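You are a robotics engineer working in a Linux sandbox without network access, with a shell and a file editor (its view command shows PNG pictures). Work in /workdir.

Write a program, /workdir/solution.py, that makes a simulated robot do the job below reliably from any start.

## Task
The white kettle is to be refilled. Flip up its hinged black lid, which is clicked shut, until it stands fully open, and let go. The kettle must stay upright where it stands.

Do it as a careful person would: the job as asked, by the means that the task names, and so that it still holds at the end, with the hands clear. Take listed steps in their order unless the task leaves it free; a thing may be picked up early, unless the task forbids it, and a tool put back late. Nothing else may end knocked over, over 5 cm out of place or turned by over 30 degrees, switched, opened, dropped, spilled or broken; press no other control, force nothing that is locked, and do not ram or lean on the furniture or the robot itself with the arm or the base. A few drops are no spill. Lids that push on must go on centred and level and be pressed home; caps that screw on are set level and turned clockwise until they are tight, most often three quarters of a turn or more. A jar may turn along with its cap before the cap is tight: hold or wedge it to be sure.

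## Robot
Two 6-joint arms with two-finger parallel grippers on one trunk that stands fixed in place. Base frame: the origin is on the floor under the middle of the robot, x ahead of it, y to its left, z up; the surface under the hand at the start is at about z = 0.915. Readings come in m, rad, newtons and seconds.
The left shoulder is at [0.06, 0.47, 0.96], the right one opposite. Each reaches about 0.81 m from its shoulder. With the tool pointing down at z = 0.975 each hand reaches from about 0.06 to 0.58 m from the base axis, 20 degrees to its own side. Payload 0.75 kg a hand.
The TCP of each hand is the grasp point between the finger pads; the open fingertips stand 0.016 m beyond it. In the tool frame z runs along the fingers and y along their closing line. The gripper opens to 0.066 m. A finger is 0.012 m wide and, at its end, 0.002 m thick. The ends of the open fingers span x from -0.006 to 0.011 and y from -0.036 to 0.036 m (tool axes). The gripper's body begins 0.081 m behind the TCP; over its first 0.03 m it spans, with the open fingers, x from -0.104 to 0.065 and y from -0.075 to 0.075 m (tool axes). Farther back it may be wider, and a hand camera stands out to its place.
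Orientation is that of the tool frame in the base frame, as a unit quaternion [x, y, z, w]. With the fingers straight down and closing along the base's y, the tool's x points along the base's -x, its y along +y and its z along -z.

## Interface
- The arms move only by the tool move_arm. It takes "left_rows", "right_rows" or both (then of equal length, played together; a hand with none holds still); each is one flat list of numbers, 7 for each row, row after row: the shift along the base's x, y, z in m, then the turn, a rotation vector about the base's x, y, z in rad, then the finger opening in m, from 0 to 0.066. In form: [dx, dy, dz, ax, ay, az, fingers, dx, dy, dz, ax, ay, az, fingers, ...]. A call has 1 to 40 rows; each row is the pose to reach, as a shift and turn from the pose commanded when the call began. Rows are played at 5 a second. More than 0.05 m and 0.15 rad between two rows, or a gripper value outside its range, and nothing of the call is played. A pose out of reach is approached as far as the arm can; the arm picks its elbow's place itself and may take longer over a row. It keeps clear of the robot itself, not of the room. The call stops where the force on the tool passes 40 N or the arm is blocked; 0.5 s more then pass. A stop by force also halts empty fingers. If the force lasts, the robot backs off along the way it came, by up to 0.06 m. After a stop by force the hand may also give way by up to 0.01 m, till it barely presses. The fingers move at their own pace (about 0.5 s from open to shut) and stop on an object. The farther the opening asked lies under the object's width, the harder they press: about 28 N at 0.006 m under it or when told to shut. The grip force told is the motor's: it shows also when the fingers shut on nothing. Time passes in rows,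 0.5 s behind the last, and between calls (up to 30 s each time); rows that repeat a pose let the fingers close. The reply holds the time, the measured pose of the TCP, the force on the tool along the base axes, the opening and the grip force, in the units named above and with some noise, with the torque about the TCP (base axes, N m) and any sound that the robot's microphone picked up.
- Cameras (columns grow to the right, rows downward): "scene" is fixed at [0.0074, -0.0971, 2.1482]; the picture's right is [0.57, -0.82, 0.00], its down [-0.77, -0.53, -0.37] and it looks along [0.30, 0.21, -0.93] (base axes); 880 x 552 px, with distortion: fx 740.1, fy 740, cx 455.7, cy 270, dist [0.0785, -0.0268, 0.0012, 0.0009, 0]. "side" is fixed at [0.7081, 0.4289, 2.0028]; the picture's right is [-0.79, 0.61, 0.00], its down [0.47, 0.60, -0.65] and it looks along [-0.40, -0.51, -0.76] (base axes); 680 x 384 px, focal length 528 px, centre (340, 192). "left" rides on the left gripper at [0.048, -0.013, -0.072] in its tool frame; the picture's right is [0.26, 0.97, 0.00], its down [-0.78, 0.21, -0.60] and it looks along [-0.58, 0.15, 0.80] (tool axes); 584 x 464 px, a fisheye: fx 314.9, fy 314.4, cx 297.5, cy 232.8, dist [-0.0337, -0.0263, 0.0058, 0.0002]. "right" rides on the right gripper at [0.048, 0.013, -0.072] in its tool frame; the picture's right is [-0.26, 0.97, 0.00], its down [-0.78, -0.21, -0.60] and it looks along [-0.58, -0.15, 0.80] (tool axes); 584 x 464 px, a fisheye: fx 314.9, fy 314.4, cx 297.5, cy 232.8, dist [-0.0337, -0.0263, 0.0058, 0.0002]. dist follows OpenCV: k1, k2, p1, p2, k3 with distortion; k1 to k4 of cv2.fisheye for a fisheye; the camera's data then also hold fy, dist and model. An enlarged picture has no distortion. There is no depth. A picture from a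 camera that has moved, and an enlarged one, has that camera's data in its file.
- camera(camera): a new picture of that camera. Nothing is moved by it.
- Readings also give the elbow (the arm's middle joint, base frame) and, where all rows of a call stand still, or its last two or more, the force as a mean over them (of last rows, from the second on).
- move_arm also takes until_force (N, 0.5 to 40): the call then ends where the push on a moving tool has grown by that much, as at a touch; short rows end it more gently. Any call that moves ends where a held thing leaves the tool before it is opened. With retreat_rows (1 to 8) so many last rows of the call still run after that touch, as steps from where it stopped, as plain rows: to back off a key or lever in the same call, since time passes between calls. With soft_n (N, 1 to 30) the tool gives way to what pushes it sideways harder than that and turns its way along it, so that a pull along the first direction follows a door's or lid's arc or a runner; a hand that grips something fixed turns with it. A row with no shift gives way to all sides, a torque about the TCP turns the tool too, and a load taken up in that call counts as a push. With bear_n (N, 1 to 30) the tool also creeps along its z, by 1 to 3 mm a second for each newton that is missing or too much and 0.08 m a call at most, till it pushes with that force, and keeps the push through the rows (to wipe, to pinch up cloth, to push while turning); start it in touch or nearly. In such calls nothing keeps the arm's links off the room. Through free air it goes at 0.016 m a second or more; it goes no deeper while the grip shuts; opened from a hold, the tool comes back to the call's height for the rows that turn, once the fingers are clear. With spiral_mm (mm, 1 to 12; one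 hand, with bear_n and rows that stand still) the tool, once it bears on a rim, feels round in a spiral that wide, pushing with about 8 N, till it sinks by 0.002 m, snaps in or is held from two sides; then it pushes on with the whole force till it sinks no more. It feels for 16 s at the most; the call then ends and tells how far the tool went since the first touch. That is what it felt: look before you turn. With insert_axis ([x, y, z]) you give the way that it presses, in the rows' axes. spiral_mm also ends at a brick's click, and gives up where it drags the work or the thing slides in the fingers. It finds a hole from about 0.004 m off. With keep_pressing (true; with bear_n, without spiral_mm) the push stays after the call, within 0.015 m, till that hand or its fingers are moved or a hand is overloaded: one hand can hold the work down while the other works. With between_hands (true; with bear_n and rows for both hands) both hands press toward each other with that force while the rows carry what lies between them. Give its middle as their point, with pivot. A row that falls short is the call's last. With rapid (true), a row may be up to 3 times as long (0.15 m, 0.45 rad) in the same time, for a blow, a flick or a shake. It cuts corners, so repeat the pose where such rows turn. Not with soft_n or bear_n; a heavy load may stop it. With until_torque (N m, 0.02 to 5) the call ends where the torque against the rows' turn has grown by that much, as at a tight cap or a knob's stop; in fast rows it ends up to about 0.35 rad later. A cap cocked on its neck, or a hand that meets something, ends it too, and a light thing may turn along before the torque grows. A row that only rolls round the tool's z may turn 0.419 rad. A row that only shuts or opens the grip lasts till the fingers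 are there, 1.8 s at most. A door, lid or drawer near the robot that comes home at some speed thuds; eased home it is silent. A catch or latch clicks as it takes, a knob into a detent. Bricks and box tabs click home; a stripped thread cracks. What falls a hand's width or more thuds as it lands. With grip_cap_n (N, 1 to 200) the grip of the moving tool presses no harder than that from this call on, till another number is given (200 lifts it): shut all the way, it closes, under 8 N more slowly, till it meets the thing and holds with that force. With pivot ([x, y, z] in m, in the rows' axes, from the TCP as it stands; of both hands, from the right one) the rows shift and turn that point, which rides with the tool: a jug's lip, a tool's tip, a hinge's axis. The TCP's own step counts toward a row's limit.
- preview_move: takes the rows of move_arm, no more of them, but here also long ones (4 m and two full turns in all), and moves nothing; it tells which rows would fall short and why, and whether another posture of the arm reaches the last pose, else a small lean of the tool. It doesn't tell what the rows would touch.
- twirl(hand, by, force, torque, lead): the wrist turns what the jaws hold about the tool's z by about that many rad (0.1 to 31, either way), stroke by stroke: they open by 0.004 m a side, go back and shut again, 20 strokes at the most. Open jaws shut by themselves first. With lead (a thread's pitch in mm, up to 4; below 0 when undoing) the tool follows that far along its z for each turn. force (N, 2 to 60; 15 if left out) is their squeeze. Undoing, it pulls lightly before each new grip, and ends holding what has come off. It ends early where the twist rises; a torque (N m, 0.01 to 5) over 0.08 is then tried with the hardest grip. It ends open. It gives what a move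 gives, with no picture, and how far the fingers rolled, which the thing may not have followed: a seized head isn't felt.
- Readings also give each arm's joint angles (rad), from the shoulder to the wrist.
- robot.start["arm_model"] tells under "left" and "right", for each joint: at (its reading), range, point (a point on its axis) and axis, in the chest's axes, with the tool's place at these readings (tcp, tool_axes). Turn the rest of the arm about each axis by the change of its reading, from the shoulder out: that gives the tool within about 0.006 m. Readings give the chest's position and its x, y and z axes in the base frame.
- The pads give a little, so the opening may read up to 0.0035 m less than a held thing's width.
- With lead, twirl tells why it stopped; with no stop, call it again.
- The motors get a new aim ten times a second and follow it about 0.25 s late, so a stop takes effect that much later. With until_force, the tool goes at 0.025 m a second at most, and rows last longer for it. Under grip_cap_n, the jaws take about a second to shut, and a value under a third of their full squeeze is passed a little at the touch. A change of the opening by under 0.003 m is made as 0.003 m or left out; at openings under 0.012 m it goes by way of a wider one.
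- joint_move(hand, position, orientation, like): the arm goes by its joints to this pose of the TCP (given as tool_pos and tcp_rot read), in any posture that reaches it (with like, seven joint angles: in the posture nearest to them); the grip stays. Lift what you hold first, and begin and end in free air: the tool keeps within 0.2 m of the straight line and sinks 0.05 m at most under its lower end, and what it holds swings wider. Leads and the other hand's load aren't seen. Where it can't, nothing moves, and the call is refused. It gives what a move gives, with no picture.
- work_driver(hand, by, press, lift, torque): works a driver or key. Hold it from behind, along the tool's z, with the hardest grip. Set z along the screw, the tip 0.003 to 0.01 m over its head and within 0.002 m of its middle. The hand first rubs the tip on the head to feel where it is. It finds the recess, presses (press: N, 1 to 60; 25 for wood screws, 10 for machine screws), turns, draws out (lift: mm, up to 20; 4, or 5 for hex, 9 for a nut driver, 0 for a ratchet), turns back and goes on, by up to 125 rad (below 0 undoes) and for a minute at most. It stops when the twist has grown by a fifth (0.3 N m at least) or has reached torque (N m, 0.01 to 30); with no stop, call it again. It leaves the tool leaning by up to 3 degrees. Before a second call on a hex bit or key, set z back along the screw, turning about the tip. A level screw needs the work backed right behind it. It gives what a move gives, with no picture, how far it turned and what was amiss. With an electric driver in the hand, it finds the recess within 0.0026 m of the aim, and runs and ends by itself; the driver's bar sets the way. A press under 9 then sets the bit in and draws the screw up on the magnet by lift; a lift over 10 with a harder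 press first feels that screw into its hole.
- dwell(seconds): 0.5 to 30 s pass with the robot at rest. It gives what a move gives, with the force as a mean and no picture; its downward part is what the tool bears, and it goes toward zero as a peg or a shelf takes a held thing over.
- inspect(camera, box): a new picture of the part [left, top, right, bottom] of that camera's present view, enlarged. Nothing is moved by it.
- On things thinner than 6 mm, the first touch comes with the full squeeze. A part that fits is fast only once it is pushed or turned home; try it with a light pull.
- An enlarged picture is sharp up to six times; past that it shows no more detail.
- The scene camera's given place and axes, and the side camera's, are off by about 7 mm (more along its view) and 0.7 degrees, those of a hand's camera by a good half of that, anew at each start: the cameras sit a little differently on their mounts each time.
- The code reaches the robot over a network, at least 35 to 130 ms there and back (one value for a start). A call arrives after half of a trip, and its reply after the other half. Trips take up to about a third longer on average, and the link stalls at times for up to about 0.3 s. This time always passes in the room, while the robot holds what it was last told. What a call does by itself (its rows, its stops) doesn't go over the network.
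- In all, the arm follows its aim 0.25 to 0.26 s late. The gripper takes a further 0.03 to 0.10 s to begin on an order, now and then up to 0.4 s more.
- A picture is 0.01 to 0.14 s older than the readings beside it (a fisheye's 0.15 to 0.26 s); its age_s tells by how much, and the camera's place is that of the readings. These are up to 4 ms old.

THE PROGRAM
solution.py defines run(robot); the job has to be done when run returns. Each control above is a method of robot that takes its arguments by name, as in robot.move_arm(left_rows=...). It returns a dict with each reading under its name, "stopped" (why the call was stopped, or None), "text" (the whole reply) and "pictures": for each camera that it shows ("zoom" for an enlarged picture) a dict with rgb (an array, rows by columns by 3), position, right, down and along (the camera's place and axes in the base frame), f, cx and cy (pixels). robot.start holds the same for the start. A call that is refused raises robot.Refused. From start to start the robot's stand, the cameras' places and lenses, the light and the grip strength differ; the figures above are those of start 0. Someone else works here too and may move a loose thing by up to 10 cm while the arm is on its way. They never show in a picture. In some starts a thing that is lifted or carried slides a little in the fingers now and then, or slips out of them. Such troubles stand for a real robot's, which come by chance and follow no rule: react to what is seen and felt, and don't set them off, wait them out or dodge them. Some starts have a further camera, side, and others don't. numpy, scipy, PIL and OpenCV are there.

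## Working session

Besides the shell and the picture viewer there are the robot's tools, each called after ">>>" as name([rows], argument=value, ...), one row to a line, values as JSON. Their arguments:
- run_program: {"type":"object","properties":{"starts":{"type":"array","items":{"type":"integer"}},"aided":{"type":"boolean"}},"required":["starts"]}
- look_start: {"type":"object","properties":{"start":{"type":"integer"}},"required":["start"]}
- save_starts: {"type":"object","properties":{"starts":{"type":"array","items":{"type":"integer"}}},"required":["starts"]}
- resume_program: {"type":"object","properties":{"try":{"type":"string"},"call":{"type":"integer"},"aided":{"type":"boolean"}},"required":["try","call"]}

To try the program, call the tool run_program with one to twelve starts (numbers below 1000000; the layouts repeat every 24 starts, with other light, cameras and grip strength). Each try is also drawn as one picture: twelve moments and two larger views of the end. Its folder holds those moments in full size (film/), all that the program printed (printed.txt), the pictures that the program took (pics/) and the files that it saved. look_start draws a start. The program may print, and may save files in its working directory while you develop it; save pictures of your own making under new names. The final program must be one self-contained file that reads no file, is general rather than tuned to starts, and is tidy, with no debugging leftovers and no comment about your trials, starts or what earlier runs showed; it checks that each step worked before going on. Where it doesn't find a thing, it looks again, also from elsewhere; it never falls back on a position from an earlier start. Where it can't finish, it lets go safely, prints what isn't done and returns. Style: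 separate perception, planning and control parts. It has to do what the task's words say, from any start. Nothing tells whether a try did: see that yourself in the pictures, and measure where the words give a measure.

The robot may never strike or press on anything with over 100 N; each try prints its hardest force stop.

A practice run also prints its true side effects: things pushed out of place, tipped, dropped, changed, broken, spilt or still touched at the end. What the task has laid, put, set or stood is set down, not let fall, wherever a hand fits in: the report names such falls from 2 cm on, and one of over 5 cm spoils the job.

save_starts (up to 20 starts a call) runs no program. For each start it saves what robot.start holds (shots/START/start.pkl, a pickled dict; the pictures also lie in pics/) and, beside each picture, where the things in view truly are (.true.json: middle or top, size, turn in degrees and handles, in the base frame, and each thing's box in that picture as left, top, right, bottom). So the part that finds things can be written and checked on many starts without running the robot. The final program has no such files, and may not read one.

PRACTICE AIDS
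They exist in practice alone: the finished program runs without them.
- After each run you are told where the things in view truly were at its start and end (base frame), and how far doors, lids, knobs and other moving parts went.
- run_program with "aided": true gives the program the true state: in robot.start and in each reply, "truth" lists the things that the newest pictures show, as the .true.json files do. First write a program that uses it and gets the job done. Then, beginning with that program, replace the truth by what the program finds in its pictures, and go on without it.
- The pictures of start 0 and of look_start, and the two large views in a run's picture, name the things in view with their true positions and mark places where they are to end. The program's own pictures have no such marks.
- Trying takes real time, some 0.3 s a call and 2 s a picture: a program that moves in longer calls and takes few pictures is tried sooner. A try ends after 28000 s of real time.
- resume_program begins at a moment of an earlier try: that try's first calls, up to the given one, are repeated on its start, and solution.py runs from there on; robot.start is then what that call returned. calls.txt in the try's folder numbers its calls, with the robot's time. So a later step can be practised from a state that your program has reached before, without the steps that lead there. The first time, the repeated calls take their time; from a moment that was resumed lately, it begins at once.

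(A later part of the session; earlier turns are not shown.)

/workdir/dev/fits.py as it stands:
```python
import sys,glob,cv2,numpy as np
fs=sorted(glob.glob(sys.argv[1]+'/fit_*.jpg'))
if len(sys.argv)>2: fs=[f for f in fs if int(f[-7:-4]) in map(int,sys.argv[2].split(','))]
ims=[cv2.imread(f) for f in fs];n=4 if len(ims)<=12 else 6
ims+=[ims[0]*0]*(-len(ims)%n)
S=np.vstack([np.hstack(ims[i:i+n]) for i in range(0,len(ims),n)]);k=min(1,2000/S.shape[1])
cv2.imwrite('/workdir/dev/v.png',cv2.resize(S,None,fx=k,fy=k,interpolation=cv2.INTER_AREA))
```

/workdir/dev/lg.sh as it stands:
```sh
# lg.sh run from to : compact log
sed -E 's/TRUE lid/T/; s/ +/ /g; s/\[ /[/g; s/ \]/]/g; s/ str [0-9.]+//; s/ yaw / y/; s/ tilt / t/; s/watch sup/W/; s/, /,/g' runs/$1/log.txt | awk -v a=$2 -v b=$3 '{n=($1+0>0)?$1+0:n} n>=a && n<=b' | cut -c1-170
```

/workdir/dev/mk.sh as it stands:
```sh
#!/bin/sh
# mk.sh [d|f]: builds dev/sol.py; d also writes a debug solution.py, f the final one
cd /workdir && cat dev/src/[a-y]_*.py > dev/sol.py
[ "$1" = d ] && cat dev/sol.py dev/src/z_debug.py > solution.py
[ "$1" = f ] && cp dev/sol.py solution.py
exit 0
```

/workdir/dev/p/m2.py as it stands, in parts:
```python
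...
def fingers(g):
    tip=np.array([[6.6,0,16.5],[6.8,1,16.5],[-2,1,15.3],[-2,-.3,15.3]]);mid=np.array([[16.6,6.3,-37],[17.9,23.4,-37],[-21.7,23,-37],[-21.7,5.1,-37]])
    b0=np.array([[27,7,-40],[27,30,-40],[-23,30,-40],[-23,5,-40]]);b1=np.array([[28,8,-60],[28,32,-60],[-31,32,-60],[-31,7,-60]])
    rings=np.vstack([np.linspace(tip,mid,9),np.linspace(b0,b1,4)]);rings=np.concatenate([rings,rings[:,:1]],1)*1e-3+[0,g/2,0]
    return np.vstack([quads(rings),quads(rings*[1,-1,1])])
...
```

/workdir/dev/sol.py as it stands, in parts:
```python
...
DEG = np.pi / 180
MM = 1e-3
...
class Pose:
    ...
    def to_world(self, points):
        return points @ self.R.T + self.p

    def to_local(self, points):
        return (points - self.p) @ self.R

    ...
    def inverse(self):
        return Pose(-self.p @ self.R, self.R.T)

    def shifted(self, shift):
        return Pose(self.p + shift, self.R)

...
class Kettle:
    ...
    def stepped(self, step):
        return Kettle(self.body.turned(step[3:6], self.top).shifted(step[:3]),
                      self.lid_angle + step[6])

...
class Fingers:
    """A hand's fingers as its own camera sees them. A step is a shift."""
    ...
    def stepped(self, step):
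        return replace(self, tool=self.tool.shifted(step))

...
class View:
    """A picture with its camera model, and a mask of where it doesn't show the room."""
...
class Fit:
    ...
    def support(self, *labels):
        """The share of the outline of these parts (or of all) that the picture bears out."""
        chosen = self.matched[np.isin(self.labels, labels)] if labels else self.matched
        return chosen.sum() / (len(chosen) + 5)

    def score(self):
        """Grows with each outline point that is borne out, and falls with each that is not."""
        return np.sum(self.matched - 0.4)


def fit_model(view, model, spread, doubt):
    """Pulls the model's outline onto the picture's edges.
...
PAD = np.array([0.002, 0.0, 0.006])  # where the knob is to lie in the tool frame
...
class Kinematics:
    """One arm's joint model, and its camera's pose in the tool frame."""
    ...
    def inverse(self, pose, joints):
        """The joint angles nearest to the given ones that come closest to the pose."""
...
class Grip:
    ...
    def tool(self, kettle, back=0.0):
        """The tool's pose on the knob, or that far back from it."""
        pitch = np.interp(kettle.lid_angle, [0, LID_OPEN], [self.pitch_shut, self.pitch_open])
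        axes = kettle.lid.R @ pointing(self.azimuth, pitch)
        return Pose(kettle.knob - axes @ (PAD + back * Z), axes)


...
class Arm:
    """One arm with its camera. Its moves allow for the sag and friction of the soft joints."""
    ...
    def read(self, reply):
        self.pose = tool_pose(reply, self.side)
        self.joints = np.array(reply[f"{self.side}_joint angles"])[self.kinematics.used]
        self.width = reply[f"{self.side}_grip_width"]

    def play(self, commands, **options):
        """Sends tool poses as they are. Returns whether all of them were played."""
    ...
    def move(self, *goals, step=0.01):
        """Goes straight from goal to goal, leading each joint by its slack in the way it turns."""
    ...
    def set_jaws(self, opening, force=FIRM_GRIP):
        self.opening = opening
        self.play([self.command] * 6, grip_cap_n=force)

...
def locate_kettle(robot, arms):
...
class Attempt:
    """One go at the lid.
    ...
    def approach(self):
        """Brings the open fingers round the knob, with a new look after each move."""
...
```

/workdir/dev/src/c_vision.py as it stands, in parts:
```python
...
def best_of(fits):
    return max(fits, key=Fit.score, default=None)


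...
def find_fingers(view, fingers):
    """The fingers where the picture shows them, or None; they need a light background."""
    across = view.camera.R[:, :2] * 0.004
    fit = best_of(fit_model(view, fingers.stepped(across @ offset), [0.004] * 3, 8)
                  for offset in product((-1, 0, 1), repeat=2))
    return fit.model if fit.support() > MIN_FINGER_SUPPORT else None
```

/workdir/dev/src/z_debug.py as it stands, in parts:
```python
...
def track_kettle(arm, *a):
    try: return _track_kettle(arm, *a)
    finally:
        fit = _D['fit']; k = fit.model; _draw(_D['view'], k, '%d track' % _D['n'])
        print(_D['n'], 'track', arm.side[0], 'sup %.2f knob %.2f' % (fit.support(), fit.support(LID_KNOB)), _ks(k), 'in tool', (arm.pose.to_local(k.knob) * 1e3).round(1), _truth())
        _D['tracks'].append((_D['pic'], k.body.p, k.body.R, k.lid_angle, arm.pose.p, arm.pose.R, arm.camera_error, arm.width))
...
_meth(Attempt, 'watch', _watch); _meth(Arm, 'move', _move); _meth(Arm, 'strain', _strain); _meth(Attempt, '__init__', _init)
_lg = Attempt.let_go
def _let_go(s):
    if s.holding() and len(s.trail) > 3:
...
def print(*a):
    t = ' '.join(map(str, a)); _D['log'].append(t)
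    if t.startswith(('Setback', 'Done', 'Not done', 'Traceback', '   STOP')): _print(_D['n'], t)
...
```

View /workdir/dev/v.png

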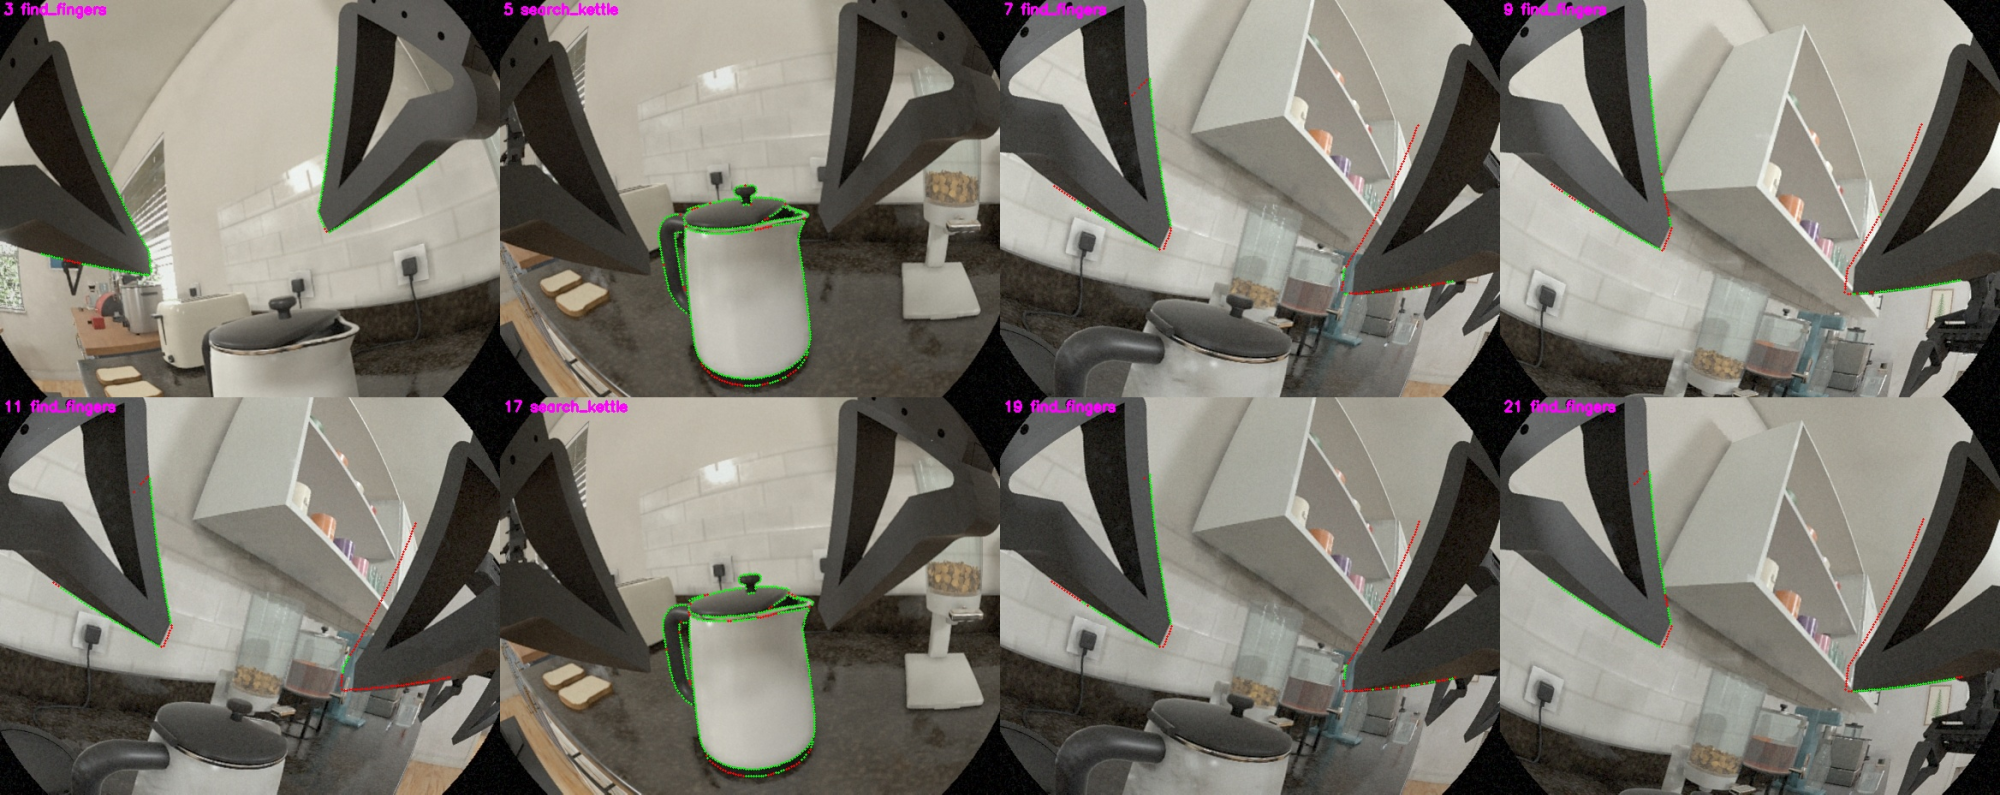

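```bash
cd /workdir && grep -h find_fingers runs/02[34]_*/log.txt | grep -v None | cut -c1-50 | awk '{$1="";print}' | tr '\n' ';'; ls runs/024_start50/pics | head -30; cat runs/024_start50/pics/009_left.json; cat > dev/t_fing.py <<'E'
import sys,json,glob,time,pickle; sys.path.insert(0,'dev')
from sol import *
np.set_printoptions(suppress=True,precision=1,linewidth=200)
def load(f):
    j=json.load(open(f[:-4]+'.json')); j['rgb']=cv2.imread(f)[...,::-1].copy(); return j
st=pickle.load(open('shots/0/start.pkl','rb'))
M={s:Kinematics(st,s).mount for s in('left','right')}
if __name__=='__main__':
  for f in sys.argv[1:]:
    v=View(load(f)); tool=v.camera@M['left' if 'left' in f else 'right'].inverse(); F=Fingers(tool,.066)
    fits=[fit_model(v,F.stepped(v.camera.R@np.array(o)*[.005]),[.004]*3,8) for o in product((-2,-1,0,1,2),repeat=3)]
    fits.sort(key=lambda f:-f.score())
    print(f,[('%.2f'%x.support(),((x.model.tool.p-tool.p)@v.camera.R*1e3).round(1).tolist()) for x in fits[:40:8]])
E
```

```text
 find_fingers sup 0.69 [-1.1 -1.8 6. ] 0.3s TRUE; find_fingers sup 0.67 [-2. -1.6 5.2] 0.3s TRUE; find_fingers sup 0.68 [ 2.9 -1.3 -4.8] 0.4s TRUE; find_fingers sup 0.65 [ 5.7 2.4 -7.5] 0.3s TRUE; find_fingers sup 0.71 [ 5.6 1.8 -2.1] 0.3s TRUE; find_fingers sup 0.68 [-0.5 4.8 4.4] 0.3s TRUE; find_fingers sup 0.70 [ 8.4 -2.9 -2.1] 0.4s TRUE; find_fingers sup 0.68 [ 1.2 0.7 -0.4] 0.3s TRUE; find_fingers sup 0.71 [ 6.5 5.5 -5.2] 0.3s; find_fingers sup 0.68 [ 0.9 -1.3 0.1] 0.3s; find_fingers sup 0.72 [ 4.3 -2.7 2.5] 0.3s; find_fingers sup 0.67 [-0. -0.2 2.5] 0.3s; find_fingers sup 0.72 [ 8.3 6.2 -7. ] 0.3s; find_fingers sup 0.71 [ 8.8 -0.5 -1. ] 0.3s; find_fingers sup 0.68 [-2.7 0.8 -0.1] 0.3s; find_fingers sup 0.66 [ 0.6 -4.5 -0.1] 0.4s; find_fingers sup 0.65 [-3.4 1. 2.8] 0.3s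; find_fingers sup 0.70 [ 1.6 -1. 0.1] 0.3s; find_fingers sup 0.70 [-1.7 -5. 5.1] 0.3s; find_fingers sup 0.69 [-5.4 -3.1 4.1] 0.3s; find_fingers sup 0.69 [ 5.6 1.4 -5.5] 0.3s; find_fingers sup 0.71 [ 1.9 -2. 1.4] 0.3s; find_fingers sup 0.67 [ 4.4 -0.9 -2.4] 0.3s; find_fingers sup 0.67 [ 4.7 0.9 -5.5] 0.3s; find_fingers sup 0.69 [-2. -1.8 3.4] 0.3s; find_fingers sup 0.69 [-2.4 -2.7 5.5] 0.3s; find_fingers sup 0.72 [ 3.6 4. -3.2] 0.3s; find_fingers sup 0.69 [-5.2 0.4 4.8] 0.3s; find_fingers sup 0.72 [ 7.2 -3. -2.4] 0.4s; find_fingers sup 0.67 [ 2.8 2.2 -1.6] 0.3s; find_fingers sup 0.69 [ 4.7 1. -2.3] 0.3s;000_left.json
000_left.png
000_right.json
000_right.png
000_scene.json
000_scene.png
000_side.json
000_side.png
001_scene.json
001_scene.png
004_right.json
004_right.png
006_right.json
006_right.png
009_left.json
009_left.png
011_left.json
011_left.png
013_left.json
013_left.png
019_scene.json
019_scene.png
022_right.json
022_right.png
025_left.json
025_left.png
027_left.json
027_left.png
029_left.json
029_left.png
{"position": [0.2755, 0.1415, 1.1676], "right": [0.7367, 0.6331, -0.2379], "down": [0.0273, 0.3236, 0.9458], "along": [0.6756, -0.7032, 0.2212], "f": 314.9, "cx": 297.5, "cy": 232.8, "fy": 314.4, "dist": [-0.0337, -0.0263, 0.0058, 0.0002], "model": "fisheye", "age_s": 0.213}
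```

```bash
cd /workdir && python3 dev/t_fing.py runs/024_start50/pics/0{09,11,13}_left.png; cat runs/024_start45/pics/009_left.json; echo; cat runs/024_start50/pics/004_right.json
```

```text
runs/024_start50/pics/009_left.png [('0.71', [-5.3, -5.8, -13.8]), ('0.70', [-5.3, -5.8, -13.8]), ('0.70', [-5.3, -5.8, -13.6]), ('0.41', [-8.2, -10.2, -4.1]), ('0.36', [0.7, -11.2, 9.3])]
runs/024_start50/pics/011_left.png [('0.69', [-5.3, -5.8, -13.8]), ('0.68', [-5.3, -5.8, -13.8]), ('0.47', [-7.1, -8.4, -7.9]), ('0.35', [8.7, -6.0, 5.2]), ('0.35', [7.8, -5.3, 2.4])]
runs/024_start50/pics/013_left.png [('0.69', [-5.3, -5.7, -13.8]), ('0.67', [-5.3, -5.8, -13.7]), ('0.67', [-5.3, -5.8, -13.7]), ('0.41', [-3.3, -8.3, -5.2]), ('0.37', [0.6, -11.1, 8.9])]
{"position": [0.2779, 0.1455, 1.1654], "right": [0.7377, 0.6328, -0.2352], "down": [0.0245, 0.323, 0.9461], "along": [0.6746, -0.7037, 0.2228], "f": 314.9, "cx": 297.5, "cy": 232.8, "fy": 314.4, "dist": [-0.0337, -0.0263, 0.0058, 0.0002], "model": "fisheye", "age_s": 0.207}
{"position": [0.2751, -0.2041, 1.1668], "right": [-0.7372, 0.6311, 0.2414], "down": [0.0279, -0.3284, 0.9441], "along": [0.6751, 0.7027, 0.2244], "f": 314.9, "cx": 297.5, "cy": 232.8, "fy": 314.4, "dist": [-0.0337, -0.0263, 0.0058, 0.0002], "model": "fisheye", "age_s": 0.171}
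```

```bash
cd /workdir && python3 - <<'E'
def sub(f,a,b):
    s=open(f).read(); assert s.count(a)==1,(f,a,s.count(a)); open(f,'w').write(s.replace(a,b))
C='dev/src/c_vision.py';Z='dev/src/z_debug.py'
sub(C,'''    across = view.camera.R[:, :2] * 0.004
    fit = best_of(fit_model(view, fingers.stepped(across @ offset), [0.004] * 3, 8)
                  for offset in product((-1, 0, 1), repeat=2))
''','''    fit = best_of(fit_model(view, fingers.stepped(view.camera.R @ offset * MM), [0.004] * 3, 8)
                  for offset in product((-9, -3, 3, 9), (-9, -3, 3, 9), (-14, -7, 0, 7, 14)))
''')
sub(Z,'''_lg = Attempt.let_go
''','''_cs = Attempt.check_stance
def _check_stance(s):
    _cs(s)
    if INSPECT:
        w = s.worker; k = replace(s.at_hand, lid_angle=s.seen.lid_angle)
        k = replace(k, body=k.body.shifted(w.pose.to_world(PAD) - k.knob))
        try: track_kettle(w, k, .004, 2 * DEG)
        except Setback: pass
Attempt.check_stance = _check_stance
INSPECT = True
_lg = Attempt.let_go
''')
E
sh dev/mk.sh d; cat > dev/t_fing2.py <<'E'
from t_fing import *
import re
rng=np.random.default_rng(1);bad=0;n=0;T=0
for d in sorted(glob.glob('runs/024_*')):
  for side,f in(('right','004_right'),('left','009_left')):
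    f=d+'/pics/'+f+'.png'; v=View(load(f)); tool=v.camera@M[side].inverse()
    true=find_fingers(v,Fingers(tool,.066)).tool
    for i in range(3):
        e=rng.normal(size=3)*[6,6,9]*MM;t=time.time()
        r=find_fingers(v,Fingers(true.shifted(v.camera.R@e),.066));T+=time.time()-t;n+=1
        err=None if r is None else (r.tool.p-true.p)*1e3
        if r is None or np.abs(err).max()>.6: bad+=1;print(f,e*1e3,err)
print(bad,n,T/n)
E
PYTHONPATH=dev python3 dev/t_fing2.py
```

```text
Traceback (most recent call last):
  File "/workdir/dev/t_fing2.py", line 1, in <module>
    from t_fing import *
  File "/workdir/dev/t_fing.py", line 2, in <module>
    from sol import *
  File "/workdir/dev/sol.py", line 13, in <module>
    import cv2
ModuleNotFoundError: No module named 'cv2'
```

>>> run_program(starts=[45,41,7], aided=true)

```text
start 45: the program ran to its end; ended at 133 s after 76 calls; force stops 0; side effects: none; picture: runs/025_start45/film.png
truly, at the start (base frame, m): kettle lid middle [0.439, -0.017, 1.114], turned to -0.0 degrees (shut 0.0, open 82.0); slice of bread middle [0.371, 0.5, 0.922]; slice of bread middle [0.371, 0.36, 0.922]; toaster browning dial middle [0.521, 0.47, 0.953], turned to 100.0 degrees (shut 0.0, open 250.0); toaster cancel button middle [0.525, 0.53, 0.953], slid to -0.0 (shut 0.0, open 0.002); dispenser tap middle [0.555, -0.65, 1.114], turned to 0.0 degrees (shut 0.0, open 50.0); cereal dispenser knob middle [0.551, -0.3, 1.067], turned to -0.0 degrees (shut 0.0, open 360.0); toaster lever middle [0.631, 0.5, 1.041], slid to -0.0 (shut 0.0, open 0.076); toaster middle [0.662, 0.5, 1.01], turned -90.0 degrees; cereal dispenser middle [0.64, -0.3, 1.1], turned -90.0 degrees; iced tea dispenser middle [0.658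, -0.65, 1.079], turned -90.0 degrees; dispenser lid middle [0.68, -0.65, 1.258], turned 90.0 degrees
truly, at the end (base frame, m): kettle lid middle [0.438, 0.038, 1.171], turned to 81.8 degrees (shut 0.0, open 82.0); slice of bread middle [0.371, 0.5, 0.922]; slice of bread middle [0.371, 0.36, 0.922]; toaster browning dial middle [0.521, 0.47, 0.953], turned to 100.0 degrees (shut 0.0, open 250.0); toaster cancel button middle [0.525, 0.53, 0.953], slid to -0.0 (shut 0.0, open 0.002); dispenser tap middle [0.555, -0.65, 1.114], turned to 0.0 degrees (shut 0.0, open 50.0); cereal dispenser knob middle [0.551, -0.3, 1.067], turned to -0.0 degrees (shut 0.0, open 360.0); toaster lever middle [0.631, 0.5, 1.041], slid to -0.0 (shut 0.0, open 0.076); toaster middle [0.662, 0.5, 1.01], turned -90.0 degrees; cereal dispenser middle [0.64, -0.3, 1.1], turned -90.0 degrees; iced tea dispenser middle [0.658, -0.65, 1.079], turned -90.0 degrees; dispenser lid middle [0.68, -0.65, 1.258], turned 90.0 degrees
truly, parts that move: kettle lid turns from 0 (shut) to 82 (open) degrees: -0 at the start, -0 to 81.8 on the way, 81.8 at the end; toaster browning dial turns from 0 (shut) to 250 (open) degrees: 100 at the start, 100 to 100 on the way, 100 at the end; toaster cancel button slides from 0 (shut) to 2 (open) mm: -0 at the start, -0 to -0 on the way, -0 at the end; dispenser tap turns from 0 (shut) to 50 (open) degrees: 0 at the start, 0 to 0 on the way, 0 at the end; cereal dispenser knob turns from 0 (shut) to 360 (open) degrees: -0 at the start, -0 to -0 on the way, -0 at the end; toaster lever slides from 0 (shut) to 76 (open) mm: -0 at the start, -0 to -0 on the way, -0 at the end; kettle switch turns from 0 (shut) to 14 (open) degrees: -0 at the start, -0 to -0 on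 the way, 0 at the end
66    STOP stopped in row 3 (left hand): the held thing left the tool; the commanded pose is now the measured one
71 Setback: the knob is not between the fingers.
76 Done: the lid stands fully open, the kettle is upright and the hands are clear.

start 41: the program ran to its end; ended at 204 s after 113 calls; force stops 0; side effects: none; picture: runs/025_start41/film.png
truly, at the start (base frame, m): kettle lid middle [0.439, -0.017, 1.114], turned to -0.0 degrees (shut 0.0, open 82.0); slice of bread middle [0.371, 0.5, 0.922]; slice of bread middle [0.371, 0.36, 0.922]; toaster browning dial middle [0.521, 0.47, 0.953], turned to 100.0 degrees (shut 0.0, open 250.0); toaster cancel button middle [0.525, 0.53, 0.953], slid to -0.0 (shut 0.0, open 0.002); dispenser tap middle [0.555, -0.65, 1.114], turned to 0.0 degrees (shut 0.0, open 50.0); cereal dispenser knob middle [0.551, -0.3, 1.067], turned to -0.0 degrees (shut 0.0, open 360.0); toaster lever middle [0.631, 0.5, 1.041], slid to -0.0 (shut 0.0, open 0.076); toaster middle [0.662, 0.5, 1.01], turned -90.0 degrees; cereal dispenser middle [0.64, -0.3, 1.1], turned -90.0 degrees; iced tea dispenser middle [0.658, -0.65, 1.079], turned -90.0 degrees; dispenser lid middle [0.68, -0.65, 1.258], turned 90.0 degrees
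truly, at the end (base frame, m): kettle lid middle [0.44, 0.039, 1.171], turned to 82.0 degrees (shut 0.0, open 82.0); slice of bread middle [0.371, 0.5, 0.922]; slice of bread middle [0.371, 0.36, 0.922]; toaster browning dial middle [0.521, 0.47, 0.953], turned to 100.0 degrees (shut 0.0, open 250.0); toaster cancel button middle [0.525, 0.53, 0.953], slid to -0.0 (shut 0.0, open 0.002); cereal dispenser knob middle [0.551, -0.3, 1.067], turned to -0.0 degrees (shut 0.0, open 360.0); dispenser tap middle [0.555, -0.65, 1.114], turned to 0.0 degrees (shut 0.0, open 50.0); toaster lever middle [0.631, 0.5, 1.041], slid to -0.0 (shut 0.0, open 0.076); toaster middle [0.662, 0.5, 1.01], turned -90.0 degrees; cereal dispenser middle [0.64, -0.3, 1.1], turned -90.0 degrees; iced tea dispenser middle [0.658, -0.65, 1.079], turned -90.0 degrees; dispenser lid middle [0.68, -0.65, 1.258], turned 90.0 degrees
truly, parts that move: kettle lid turns from 0 (shut) to 82 (open) degrees: -0 at the start, -0 to 82 on the way, 82 at the end; toaster browning dial turns from 0 (shut) to 250 (open) degrees: 100 at the start, 100 to 100 on the way, 100 at the end; toaster cancel button slides from 0 (shut) to 2 (open) mm: -0 at the start, -0 to -0 on the way, -0 at the end; dispenser tap turns from 0 (shut) to 50 (open) degrees: 0 at the start, 0 to 0 on the way, 0 at the end; cereal dispenser knob turns from 0 (shut) to 360 (open) degrees: -0 at the start, -0 to -0 on the way, -0 at the end; toaster lever slides from 0 (shut) to 76 (open) mm: -0 at the start, -0 to -0 on the way, -0 at the end; kettle switch turns from 0 (shut) to 14 (open) degrees: -0 at the start, -0 to -0 on the way, 0 at the end
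38    STOP stopped in row 3 (left hand): the held thing left the tool; the commanded pose is now the measured one
46 Setback: the knob is not between the fingers.
113 Done: the lid stands fully open, the kettle is upright and the hands are clear.

start 7: the program ran to its end; ended at 116 s after 68 calls; force stops 0; side effects: none; picture: runs/025_start7/film.png
truly, at the start (base frame, m): kettle lid middle [0.439, 0.033, 1.114], turned to -0.0 degrees (shut 0.0, open 82.0); slice of bread middle [0.371, 0.41, 0.922]; slice of bread middle [0.371, 0.55, 0.922]; dispenser tap middle [0.555, -0.6, 1.114], turned to 0.0 degrees (shut 0.0, open 50.0); toaster browning dial middle [0.521, 0.52, 0.953], turned to 100.0 degrees (shut 0.0, open 250.0); toaster cancel button middle [0.525, 0.58, 0.953], slid to -0.0 (shut 0.0, open 0.002); cereal dispenser knob middle [0.551, -0.25, 1.067], turned to -0.0 degrees (shut 0.0, open 360.0); toaster lever middle [0.631, 0.55, 1.041], slid to -0.0 (shut 0.0, open 0.076); toaster middle [0.662, 0.55, 1.01], turned -90.0 degrees; iced tea dispenser middle [0.658, -0.6, 1.079], turned -90.0 degrees; dispenser lid middle [0.68, -0.6, 1.258], turned 90.0 degrees; cereal dispenser middle [0.64, -0.25, 1.1], turned -90.0 degrees
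truly, at the end (base frame, m): kettle lid middle [0.441, 0.084, 1.171], turned to 81.8 degrees (shut 0.0, open 82.0); slice of bread middle [0.371, 0.41, 0.922]; slice of bread middle [0.371, 0.55, 0.922]; dispenser tap middle [0.555, -0.6, 1.114], turned to 0.0 degrees (shut 0.0, open 50.0); toaster browning dial middle [0.521, 0.52, 0.953], turned to 100.0 degrees (shut 0.0, open 250.0); cereal dispenser knob middle [0.551, -0.25, 1.067], turned to -0.0 degrees (shut 0.0, open 360.0); toaster lever middle [0.631, 0.55, 1.041], slid to -0.0 (shut 0.0, open 0.076); toaster middle [0.662, 0.55, 1.01], turned -90.0 degrees; iced tea dispenser middle [0.658, -0.6, 1.079], turned -90.0 degrees; dispenser lid middle [0.68, -0.6, 1.258], turned 90.0 degrees; cereal dispenser middle [0.64, -0.25, 1.1], turned -90.0 degrees
truly, parts that move: kettle lid turns from 0 (shut) to 82 (open) degrees: -0 at the start, -0 to 81.8 on the way, 81.8 at the end; dispenser tap turns from 0 (shut) to 50 (open) degrees: 0 at the start, 0 to 0 on the way, 0 at the end; toaster browning dial turns from 0 (shut) to 250 (open) degrees: 100 at the start, 100 to 100 on the way, 100 at the end; toaster cancel button slides from 0 (shut) to 2 (open) mm: -0 at the start, -0 to -0 on the way, -0 at the end; cereal dispenser knob turns from 0 (shut) to 360 (open) degrees: -0 at the start, -0 to -0 on the way, -0 at the end; toaster lever slides from 0 (shut) to 76 (open) mm: -0 at the start, -0 to -0 on the way, -0 at the end; kettle switch turns from 0 (shut) to 14 (open) degrees: -0 at the start, -0 to -0 on the way, 0 at the end
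68 Done: the lid stands fully open, the kettle is upright and the hands are clear.
```

```bash
cd /workdir && cmp_() { sh dev/lg.sh $1 $2 $3 | sed -E 's/ knob \[[^]]*\] rot \[[^]]*\]//' | grep -v "move r\|strain r\|track r"; }; cmp_ 025_start45 15 67; echo; cmp_ 025_start41 15 40;  python3 dev/t_fing2.py
```

```text
15 track l sup 0.71 knob 0.72 lid -0.3 in tool [0.9 2.3 21.5] T -0.0 k [0.44,0.011,1.013] y90.0 t0
16 move l err [2. 1.5 1.1] [-0.1 -0. 0.1] lead [-3 1 -18 -1 2 2] F 19 w 0.0659 g 0.1 
17 track l sup 0.68 knob 0.73 lid -0.3 in tool [2.6 -2.4 5.4] T -0.0 k [0.44,0.011,1.013] y90.0 t0
18 move l err [-1.2 -1.5 -4.8] [0.2 0.1 -0.1] lead [-1 -26 -15 11 11 -10] F 19 w 0.0659 g 0.0 
19 track l sup 0.70 knob 0.73 lid -0.3 in tool [-0.7 0.6 4.2] T -0.0 k [0.44,0.011,1.013] y90.0 t0
20 move l err [1.5 -0.4 -2.7] [-0.1 0.3 -0.1] lead [-3 -31 -16 -7 14 4] F 20 w 0.0659 g 0.1 
21 track l sup 0.71 knob 0.73 lid -0.3 in tool [-1.2 -0.1 2.8] T -0.0 k [0.44,0.011,1.013] y90.0 t0
22 move l err [0.4 -0.1 -1.3] [0.4 0.2 0.1] lead [-4 -35 -21 4 10 -6] F 9 w 0.0659 g 0.1 
23 track l sup 0.70 knob 0.73 lid -0.3 in tool [-0.1 0.6 4.5] T -0.0 k [0.44,0.011,1.013] y90.0 t0
24 move l err [-0.2 -0.5 -1.2] [0.3 0.2 0.1] lead [-6 -38 -5 14 -4 -16] F 13 w 0.0659 g 0.0 
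25 track l sup 0.69 knob 0.73 lid -0.3 in tool [2.3 0.3 5.9] T -0.0 k [0.44,0.011,1.013] y90.0 t0
26 W 0.67 lid 0.70 LID -0.2 foot [0. 0. 0.] rot [0. 0. 0.] T -0.0 k [0.44,0.011,1.013] y90.0 t0
35 move l err [-0.2 0.9 -3.4] [0.6 0.3 0.1] lead [-4 -36 -29 9 7 -9] F 13 w 0.023 g 19.4 
36 strain l [0.4329 -0.032 1.1478] lead [-2 -38 -22 -3 3 -7] F [-4.3,2.5,-10.9] w 0.023 T 3.7 k [0.439,0.013,1.013] y90.0 t0
37 strain l [0.4329 -0.0313 1.1496] lead [-3 -38 -24 2 6 -11] F [-4.4,5.4,-11.8] w 0.023 T 4.9 k [0.439,0.013,1.013] y90.0 t0
38 strain l [0.4331 -0.0311 1.1512] lead [-4 -41 -25 2 9 -11] F [-1.6,1.8,-10.0] w 0.023 T 6.0 k [0.439,0.013,1.013] y90.0 t0
42 W 0.67 lid 0.68 LID 10.5 foot [0.3 -1. -0.3] rot [-0.1 -0.2 0.9] T 10.6 k [0.44,0.011,1.013] y91.0 t0
43 track l sup 0.67 knob 0.70 lid 10.5 in tool [-2.3 1.3 3.6] T 10.8 k [0.44,0.011,1.013] y91.0 t0
45 move l err [-0.2 -2.2 -3.6] [0.5 -0.5 -0.4] lead [-4 -42 -2 -7 -2 17] F 18 w 0.0235 g 7.5 
46 W 0.65 lid 0.63 LID 19.5 foot [0.3 -1.2 0.1] rot [0. -0.1 1.3] T 19.7 k [0.439,0.01,1.013] y92.0 t0
47 track l sup 0.69 knob 0.60 lid 19.3 in tool [3.1 0.2 5.9] T 19.7 k [0.439,0.01,1.013] y92.0 t0
48 move l err [-0.9 0.1 -0.1] [-0.3 0.3 0.3] lead [-6 -39 -9 -13 12 14] F 22 w 0.0232 g 7.1 
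49 W 0.65 lid 0.70 LID 29.8 foot [0.3 -1.3 0.] rot [-0.1 -0.2 1.5] T 30.2 k [0.439,0.01,1.013] y92.0 t0
50 track l sup 0.71 knob 0.64 lid 29.7 in tool [3.1 0.2 5.5] T 30.3 k [0.439,0.01,1.013] y92.0 t0
51 move l err [-1. -1.8 -1.4] [0.1 -0.1 -0.3] lead [-9 -43 -8 -14 10 18] F 18 w 0.0232 g 7.9 
52 W 0.65 lid 0.68 LID 39.3 foot [0.4 -1. -0.] rot [0.1 0.1 1.5] T 39.3 k [0.44,0.01,1.013] y91.0 t0
53 track l sup 0.69 knob 0.60 lid 39.2 in tool [3.5 0.5 5.6] T 39.3 k [0.439,0.01,1.013] y91.0 t0
54 move l err [-0.9 -1.7 -1.6] [0.3 -0.1 0.] lead [-14 -44 -7 -8 16 17] F 19 w 0.0232 g 6.9 
55 W 0.65 lid 0.68 LID 48.4 foot [0.3 -0.7 -0.1] rot [0. 0.1 1.1] T 47.9 k [0.44,0.011,1.013] y91.0 t0
56 track l sup 0.68 knob 0.56 lid 48.1 in tool [3.6 0.2 5.4] T 48.0 k [0.44,0.011,1.013] y91.0 t0
57 move l err [-0.1 -0.6 -0.7] [0.1 0.2 -0.2] lead [-14 -47 -5 -4 13 10] F 20 w 0.0232 g 6.9 
58 W 0.65 lid 0.71 LID 57.1 foot [0.9 0.7 -0.1] rot [0. -0. 0.3] T 57.1 k [0.441,0.012,1.013] y90.0 t0
59 track l sup 0.64 knob 0.39 lid 56.9 in tool [3.6 2. 5.] T 57.2 k [0.441,0.012,1.013] y90.0 t0
60 move l err [-0. 0.1 -0.6] [0.2 0.1 0.1] lead [-14 -43 -5 2 16 4] F 18 w 0.0232 g 7.5 
61 W 0.65 lid 0.69 LID 67.8 foot [1. 1.2 -0.] rot [0.1 -0. -0.3] T 67.2 k [0.441,0.012,1.013] y90.0 t0
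62 track l sup 0.66 knob 0.57 lid 67.6 in tool [3.8 1. 5.6] T 67.3 k [0.441,0.012,1.013] y90.0 t0
63 move l err [1. 2.9 0.2] [0.4 -0.6 0.2] lead [-7 -17 -8 13 16 6] F 2 w 0.0232 g 7.0 
64 W 0.66 lid 0.70 LID 78.2 foot [1.8 1.6 -0.1] rot [-0. -0.1 -0.2] T 79.6 k [0.442,0.013,1.013] y89.0 t0
65 track l sup 0.66 knob 0.60 lid 78.3 in tool [5.1 0.7 4.9] T 79.6 k [0.442,0.013,1.013] y89.0 t0
 STOP stopped in row 3 (left hand): the held thing left the tool; the commanded pose is now the measured one
66 move l err [3.5 5.4 9.2] [-1.5 0.3 0.6] lead [0 0 0 0 0 0] F 2 w 0.0119 g 0.8 

15 track l sup 0.71 knob 0.73 lid -0.5 in tool [0.2 1.6 20.2] T -0.0 k [0.44,0.011,1.013] y90.0 t0
16 move l err [2.2 0.7 0.7] [0.2 -0.4 0.] lead [-4 -2 -18 5 3 -4] F 20 w 0.0659 g 0.1 
17 track l sup 0.72 knob 0.73 lid -0.4 in tool [2.1 -2.7 4.8] T -0.0 k [0.44,0.011,1.013] y90.0 t0
18 move l err [1.2 -0.3 -5.1] [0.2 0.3 0.2] lead [-3 -31 -10 17 7 -17] F 21 w 0.0659 g 0.1 
19 track l sup 0.73 knob 0.73 lid -0.7 in tool [-0.8 -0.5 3.] T -0.0 k [0.44,0.011,1.013] y90.0 t0
20 move l err [0.3 -1.2 -3.6] [0.3 0.2 -0.2] lead [3 -37 -10 -1 7 -6] F 9 w 0.0659 g 0.0 
21 track l sup 0.73 knob 0.73 lid -0.9 in tool [-1.5 0.8 3.4] T -0.0 k [0.44,0.011,1.013] y90.0 t0
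22 move l err [-0.3 -1.2 -2.6] [0.1 0.2 0.2] lead [0 -42 -23 11 14 -15] F 10 w 0.0659 g 0.0 
23 track l sup 0.73 knob 0.73 lid -0.9 in tool [-0.3 1.3 4.1] T -0.0 k [0.44,0.011,1.013] y90.0 t0
24 move l err [-0.4 -0.3 0.3] [0.2 0.2 -0.1] lead [-6 -43 -17 13 5 -18] F 8 w 0.0659 g 0.0 
25 track l sup 0.72 knob 0.73 lid -0.8 in tool [2.7 0.6 5.8] T -0.0 k [0.44,0.011,1.013] y90.0 t0
26 W 0.64 lid 0.62 LID -0.2 foot [0. 0. 0.] rot [0. 0. 0.] T -0.0 k [0.44,0.011,1.013] y90.0 t0
35 move l err [-0.5 -0.7 -2.7] [-0.1 0.1 0.] lead [-5 -38 -23 4 20 -9] F 10 w 0.0221 g 18.0 
36 strain l [0.4424 -0.0231 1.1472] lead [-7 -40 -24 10 17 -12] F [0.5,-1.3,-9.4] w 0.0218 T 0.1 k [0.439,0.012,1.013] y90.0 t0
37 strain l [0.442 -0.0228 1.1498] lead [-8 -42 -21 4 12 -10] F [3.2,-6.8,-6.0] w 0.0202 T 0.1 k [0.439,0.012,1.013] y90.0 t0
 STOP stopped in row 3 (left hand): the held thing left the tool; the commanded pose is now the measured one
38 strain l [0.4439 -0.0192 1.156] lead [0 0 0 0 0 0] F [3.2,-2.9,2.7] w 0.0006 T -0.0 k [0.439,0.012,1.013] y90.0 t0
0 72 2.6564061443010965
```

```bash
cd /workdir && python3 - <<'E'
import sys,pickle;sys.path.insert(0,'dev')
from sol import *
np.set_printoptions(suppress=True,precision=4,linewidth=200)
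for r in ('025_start41','025_start45'):
    T=pickle.load(open(f'runs/{r}/tracks.pkl','rb'))
    for pic,p,R,lid,tp,tR,ce,w in T[:8]:
        mount=Pose(tp,tR).inverse()@View(pic).camera
        print(r,tp,'cam in tool',(mount.p*1e3).round(1),pic.get('age_s'))
E
sh dev/lg.sh 025_start41 46 113 | sed -E 's/ knob \[[^]]*\] rot \[[^]]*\]//' | grep -v "move r\|strain r\|track r"; python3 dev/fits.py runs/025_start41 23,25,26
```

```text
025_start41 [0.3864 0.0295 1.1757] cam in tool [ 48.3 -13.1 -73. ] 0.205
025_start41 [0.4153 0.0037 1.1551] cam in tool [ 48.2 -13.  -72.8] 0.203
025_start41 [ 0.4339 -0.0154  1.1444] cam in tool [ 48.  -12.6 -73.1] 0.212
025_start41 [ 0.446  -0.024   1.1402] cam in tool [ 48.3 -13.3 -72.8] 0.211
025_start41 [ 0.4445 -0.0251  1.1355] cam in tool [ 48.4 -13.3 -73.2] 0.205
025_start41 [ 0.4434 -0.0255  1.1357] cam in tool [ 48.3 -13.5 -73. ] 0.203
025_start41 [ 0.4431 -0.0257  1.1373] cam in tool [ 48.1 -13.  -73. ] 0.214
025_start41 [ 0.4432 -0.0247  1.1405] cam in tool [ 48.1 -13.1 -73.4] 0.185
025_start45 [0.3914 0.0289 1.1822] cam in tool [ 47.8 -12.1 -72. ] 0.204
025_start45 [ 0.4124 -0.0031  1.1611] cam in tool [ 47.7 -12.3 -72.2] 0.226
025_start45 [ 0.4231 -0.0253  1.1481] cam in tool [ 48.3 -12.2 -71.9] 0.22
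025_start45 [ 0.4353 -0.0344  1.1436] cam in tool [ 47.7 -12.3 -72.2] 0.218
025_start45 [ 0.4317 -0.0365  1.1384] cam in tool [ 48.1 -12.1 -71.6] 0.222
025_start45 [ 0.4333 -0.0362  1.1389] cam in tool [ 47.7 -12.3 -72.1] 0.207
025_start45 [ 0.4326 -0.0352  1.1419] cam in tool [ 47.8 -11.8 -72.1] 0.201
025_start45 [ 0.4325 -0.0351  1.1432] cam in tool [ 47.7 -12.1 -71.9] 0.222
Setback: the knob is not between the fingers.
47 search_kettle sup 0.68 lid -0.5 3.8s T -0.0 k None yNone tNone
plan left [-48. 26. 80.] post [0.26 -0.11 1.15] overview [0.3 0.11 1.16]
49 search_kettle sup 0.66 lid -0.1 2.7s T -0.0 k [0.439,0.012,1.013] y90.0 t0
50 move l err [-5. -0.8 -5.9] [0.4 -0. -0.3] lead [1 13 8 3 -20 -7] F 18 w 0.0659 g 0.0 
51 search_kettle sup 0.64 lid -0.0 2.8s T -0.0 k [0.439,0.012,1.013] y90.0 t0
52 move l err [-0.6 0.8 -2.4] [-0.2 0.2 -0.1] lead [-3 17 7 -5 -9 4] F 5 w 0.0659 g 0.1 
53 track l sup 0.68 knob 0.58 lid -0.4 in tool [-2. 11. 96.3] T -0.0 k [0.439,0.012,1.013] y90.0 t0
54 move l err [-0.1 -0.7 -1.5] [0.2 0.3 -0.] lead [-3 14 -1 -1 -15 -2] F 19 w 0.0659 g 0.0 
55 track l sup 0.70 knob 0.70 lid -0.5 in tool [-1.9 1.4 48.3] T -0.0 k [0.439,0.012,1.013] y90.0 t0
56 move l err [-0.9 0. -1.9] [0. 0.2 0.1] lead [-5 15 -8 4 -12 -11] F 21 w 0.0659 g 0.1 
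57 track l sup 0.71 knob 0.73 lid -0.6 in tool [-0.1 1.3 20.1] T -0.0 k [0.439,0.012,1.013] y90.0 t0
58 move l err [2.3 0.8 1.4] [-0. -0.5 0.] lead [-1 14 -6 -3 -8 4] F 22 w 0.0659 g 0.0 
59 track l sup 0.71 knob 0.73 lid -0.5 in tool [3.5 -1.9 5.5] T -0.0 k [0.439,0.012,1.013] y90.0 t0
60 move l err [0.5 -0.7 0.8] [-0.1 -0.1 0.3] lead [-4 -12 11 20 -8 -20] F 12 w 0.0659 g 0.1 
61 track l sup 0.73 knob 0.73 lid -0.5 in tool [3.1 0. 5.2] T -0.0 k [0.439,0.012,1.013] y90.0 t0
62 W 0.64 lid 0.68 LID -0.2 foot [0. 0. 0.] rot [0. 0. 0.] T -0.0 k [0.439,0.012,1.013] y90.0 t0
73 move l err [-0.4 -0.5 -3.6] [0.3 0.2 -0.] lead [-4 -13 -16 12 8 -14] F 13 w 0.023 g 18.8 
74 strain l [0.4419 -0.023 1.1383] lead [-5 -17 -14 6 1 -8] F [-7.7,10.0,-15.0] w 0.023 T 0.1 k [0.438,0.013,1.013] y90.0 t0
75 strain l [0.4418 -0.0229 1.1383] lead [-7 -20 -17 12 5 -14] F [-5.2,5.2,-14.2] w 0.023 T 0.1 k [0.438,0.013,1.013] y90.0 t0
76 strain l [0.4409 -0.0224 1.1386] lead [-7 -22 -20 5 3 -7] F [-7.7,7.3,-17.6] w 0.023 T 0.2 k [0.438,0.014,1.013] y90.0 t0
77 strain l [0.4415 -0.022 1.1432] lead [-7 -24 -12 1 -2 -9] F [-5.9,4.4,-11.4] w 0.023 T 3.7 k [0.438,0.013,1.013] y90.0 t0
78 strain l [0.4415 -0.0213 1.1451] lead [-9 -25 -12 11 -2 -20] F [-8.2,7.7,-12.5] w 0.023 T 5.3 k [0.438,0.013,1.013] y90.0 t0
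79 strain l [0.4416 -0.0207 1.1468] lead [-8 -27 -12 3 -2 -14] F [-6.8,5.8,-12.7] w 0.023 T 6.5 k [0.438,0.013,1.013] y90.0 t0
83 W 0.66 lid 0.65 LID 10.2 foot [0.3 -2. -0.2] rot [-0.2 -0.1 0.6] T 10.3 k [0.438,0.012,1.013] y91.0 t0
84 track l sup 0.70 knob 0.71 lid 10.3 in tool [-3.5 1.5 2.4] T 10.6 k [0.438,0.012,1.013] y91.0 t0
86 move l err [-1.4 -2.6 0.7] [0.1 -0.3 -0.2] lead [-12 -25 13 14 -6 -16] F 24 w 0.023 g 7.5 
87 W 0.64 lid 0.63 LID 21.2 foot [0.6 -1.8 0.3] rot [-0.1 -0.2 1.3] T 21.4 k [0.438,0.011,1.013] y91.0 t0
88 track l sup 0.73 knob 0.69 lid 21.3 in tool [1. 0.9 4.] T 21.4 k [0.438,0.011,1.013] y91.0 t0
89 move l err [-1.4 -1.1 2.5] [-0.2 -0. 0.1] lead [-16 -24 16 22 2 -27] F 23 w 0.0227 g 7.7 
90 W 0.64 lid 0.67 LID 31.7 foot [0.7 -1.9 0.4] rot [-0.1 -0.2 1.5] T 31.9 k [0.438,0.011,1.013] y91.0 t0
91 track l sup 0.69 knob 0.64 lid 31.8 in tool [1. 0.6 4.] T 32.0 k [0.438,0.011,1.013] y91.0 t0
92 move l err [-1.7 -0.4 3.2] [-0.5 -0.2 0.2] lead [-20 -17 11 15 12 -23] F 17 w 0.0227 g 7.3 
93 W 0.65 lid 0.67 LID 43.1 foot [0.7 -1.7 0.2] rot [0. -0.2 1.5] T 42.8 k [0.438,0.011,1.013] y91.0 t0
94 track l sup 0.69 knob 0.67 lid 43.1 in tool [1.9 0.2 3.6] T 42.9 k [0.438,0.011,1.013] y91.0 t0
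95 move l err [-0.6 0.5 3.1] [-0.2 -0.2 0.2] lead [-21 -12 11 17 17 -27] F 18 w 0.0214 g 5.7 
96 W 0.65 lid 0.67 LID 54.2 foot [0.2 -1. 0.4] rot [-0. 0.1 1.] T 53.7 k [0.438,0.012,1.013] y91.0 t0
97 track l sup 0.64 knob 0.43 lid 54.4 in tool [1.1 2.4 3.3] T 53.8 k [0.438,0.012,1.013] y91.0 t0
98 move l err [1. 3.1 2.5] [-0.4 -0.1 0.] lead [-14 16 9 8 10 -21] F 7 w 0.0214 g 5.6 
99 W 0.65 lid 0.66 LID 64.6 foot [-0.4 4.1 -0.] rot [0.1 0. -2.6] T 63.0 k [0.44,0.016,1.013] y87.0 t0
100 track l sup 0.65 knob 0.50 lid 64.6 in tool [2.1 1.1 2.8] T 63.0 k [0.44,0.016,1.013] y87.0 t0
101 move l err [2.5 1.8 2.1] [-0.3 0.3 0.9] lead [-11 21 7 4 22 -28] F 8 w 0.0214 g 5.4 
102 W 0.65 lid 0.66 LID 75.3 foot [-0.7 4.4 0.2] rot [0.1 -0.1 -3.4] T 74.1 k [0.44,0.017,1.013] y87.0 t0
103 track l sup 0.65 knob 0.49 lid 75.3 in tool [1.4 1.3 2.8] T 74.2 k [0.44,0.017,1.013] y87.0 t0
104 move l err [2.8 3.5 1.6] [-0.6 -0. 0.4] lead [-3 22 4 -9 20 -19] F 9 w 0.0214 g 5.5 
105 W 0.65 lid 0.64 LID 83.2 foot [-0.8 4.5 0.5] rot [0.1 -0.2 -3.5] T 82.0 k [0.44,0.017,1.013] y87.0 t0
106 track l sup 0.63 knob 0.52 lid 83.1 in tool [1.9 0.6 3.2] T 82.0 k [0.44,0.017,1.013] y87.0 t0
109 move l err [2.6 -1.5 -1.8] [0.2 0.7 -0.] lead [-4 -13 10 -8 21 -32] F 19 w 0.0659 g 0.0 
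110 W 0.65 lid 0.66 LID 82.2 foot [-0.6 4.4 0.2] rot [0.1 -0.1 -3.2] T 82.0 k [0.44,0.017,1.013] y87.0 t0
111 move l err [-1.9 4.9 3.3] [1.4 -0.2 -1.1] lead [2 14 11 -4 -13 4] F 18 w 0.0659 g 0.0 
112 move l err [1.2 1.4 5.] [0. -0.6 -0.] lead [2 11 31 -4 -20 1] F 14 w 0.0659 g 0.1 
Done: the lid stands fully open,the kettle is upright and the hands are clear.
```

```bash
cd /workdir && sh dev/mk.sh n && cat dev/sol.py - > solution.py <<'E'


def run(robot):
    np.set_printoptions(suppress=True, precision=1, linewidth=200)
    arms = {side: Arm(robot, side) for side in ("left", "right")}
    a = Attempt(arms, locate_kettle(robot, arms))
    a.approach()
    w = a.worker
    out = []
    for z in (10, 6, 2, -2):
        for x in ((7, 5, 3, 1, -1, -3) if z > 0 else (7, 3, -1)):
            want = np.array([x, 0, z]) * MM
            for _ in range(3):
                err = w.pose.to_local(a.at_hand.knob) - want
                if np.abs(err).max() < 0.001: break
                w.move(w.pose.shifted(w.pose.R @ err))
                w.play([w.command] * 5)
                a.at_hand = track_kettle(w, a.at_hand, 0.005, 1.5 * DEG)
            before = w.pose.to_local(a.at_hand.knob) * 1e3
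            w.set_jaws(0.0, 8)
            w8 = w.width
            w.set_jaws(0.0, 20)
            try:
                a.at_hand = track_kettle(w, a.at_hand, 0.005, 1.5 * DEG)
            except Setback: pass
            out.append(f"{x} {z} {before} {w.pose.to_local(a.at_hand.knob) * 1e3} w {w8 * 1e3:.1f} {w.width * 1e3:.1f}")
            w.set_jaws(0.066)
            a.at_hand = track_kettle(w, a.at_hand, 0.005, 1.5 * DEG)
    open("map.txt", "w").write("\n".join(out))
E
```

```text
(no output)
```

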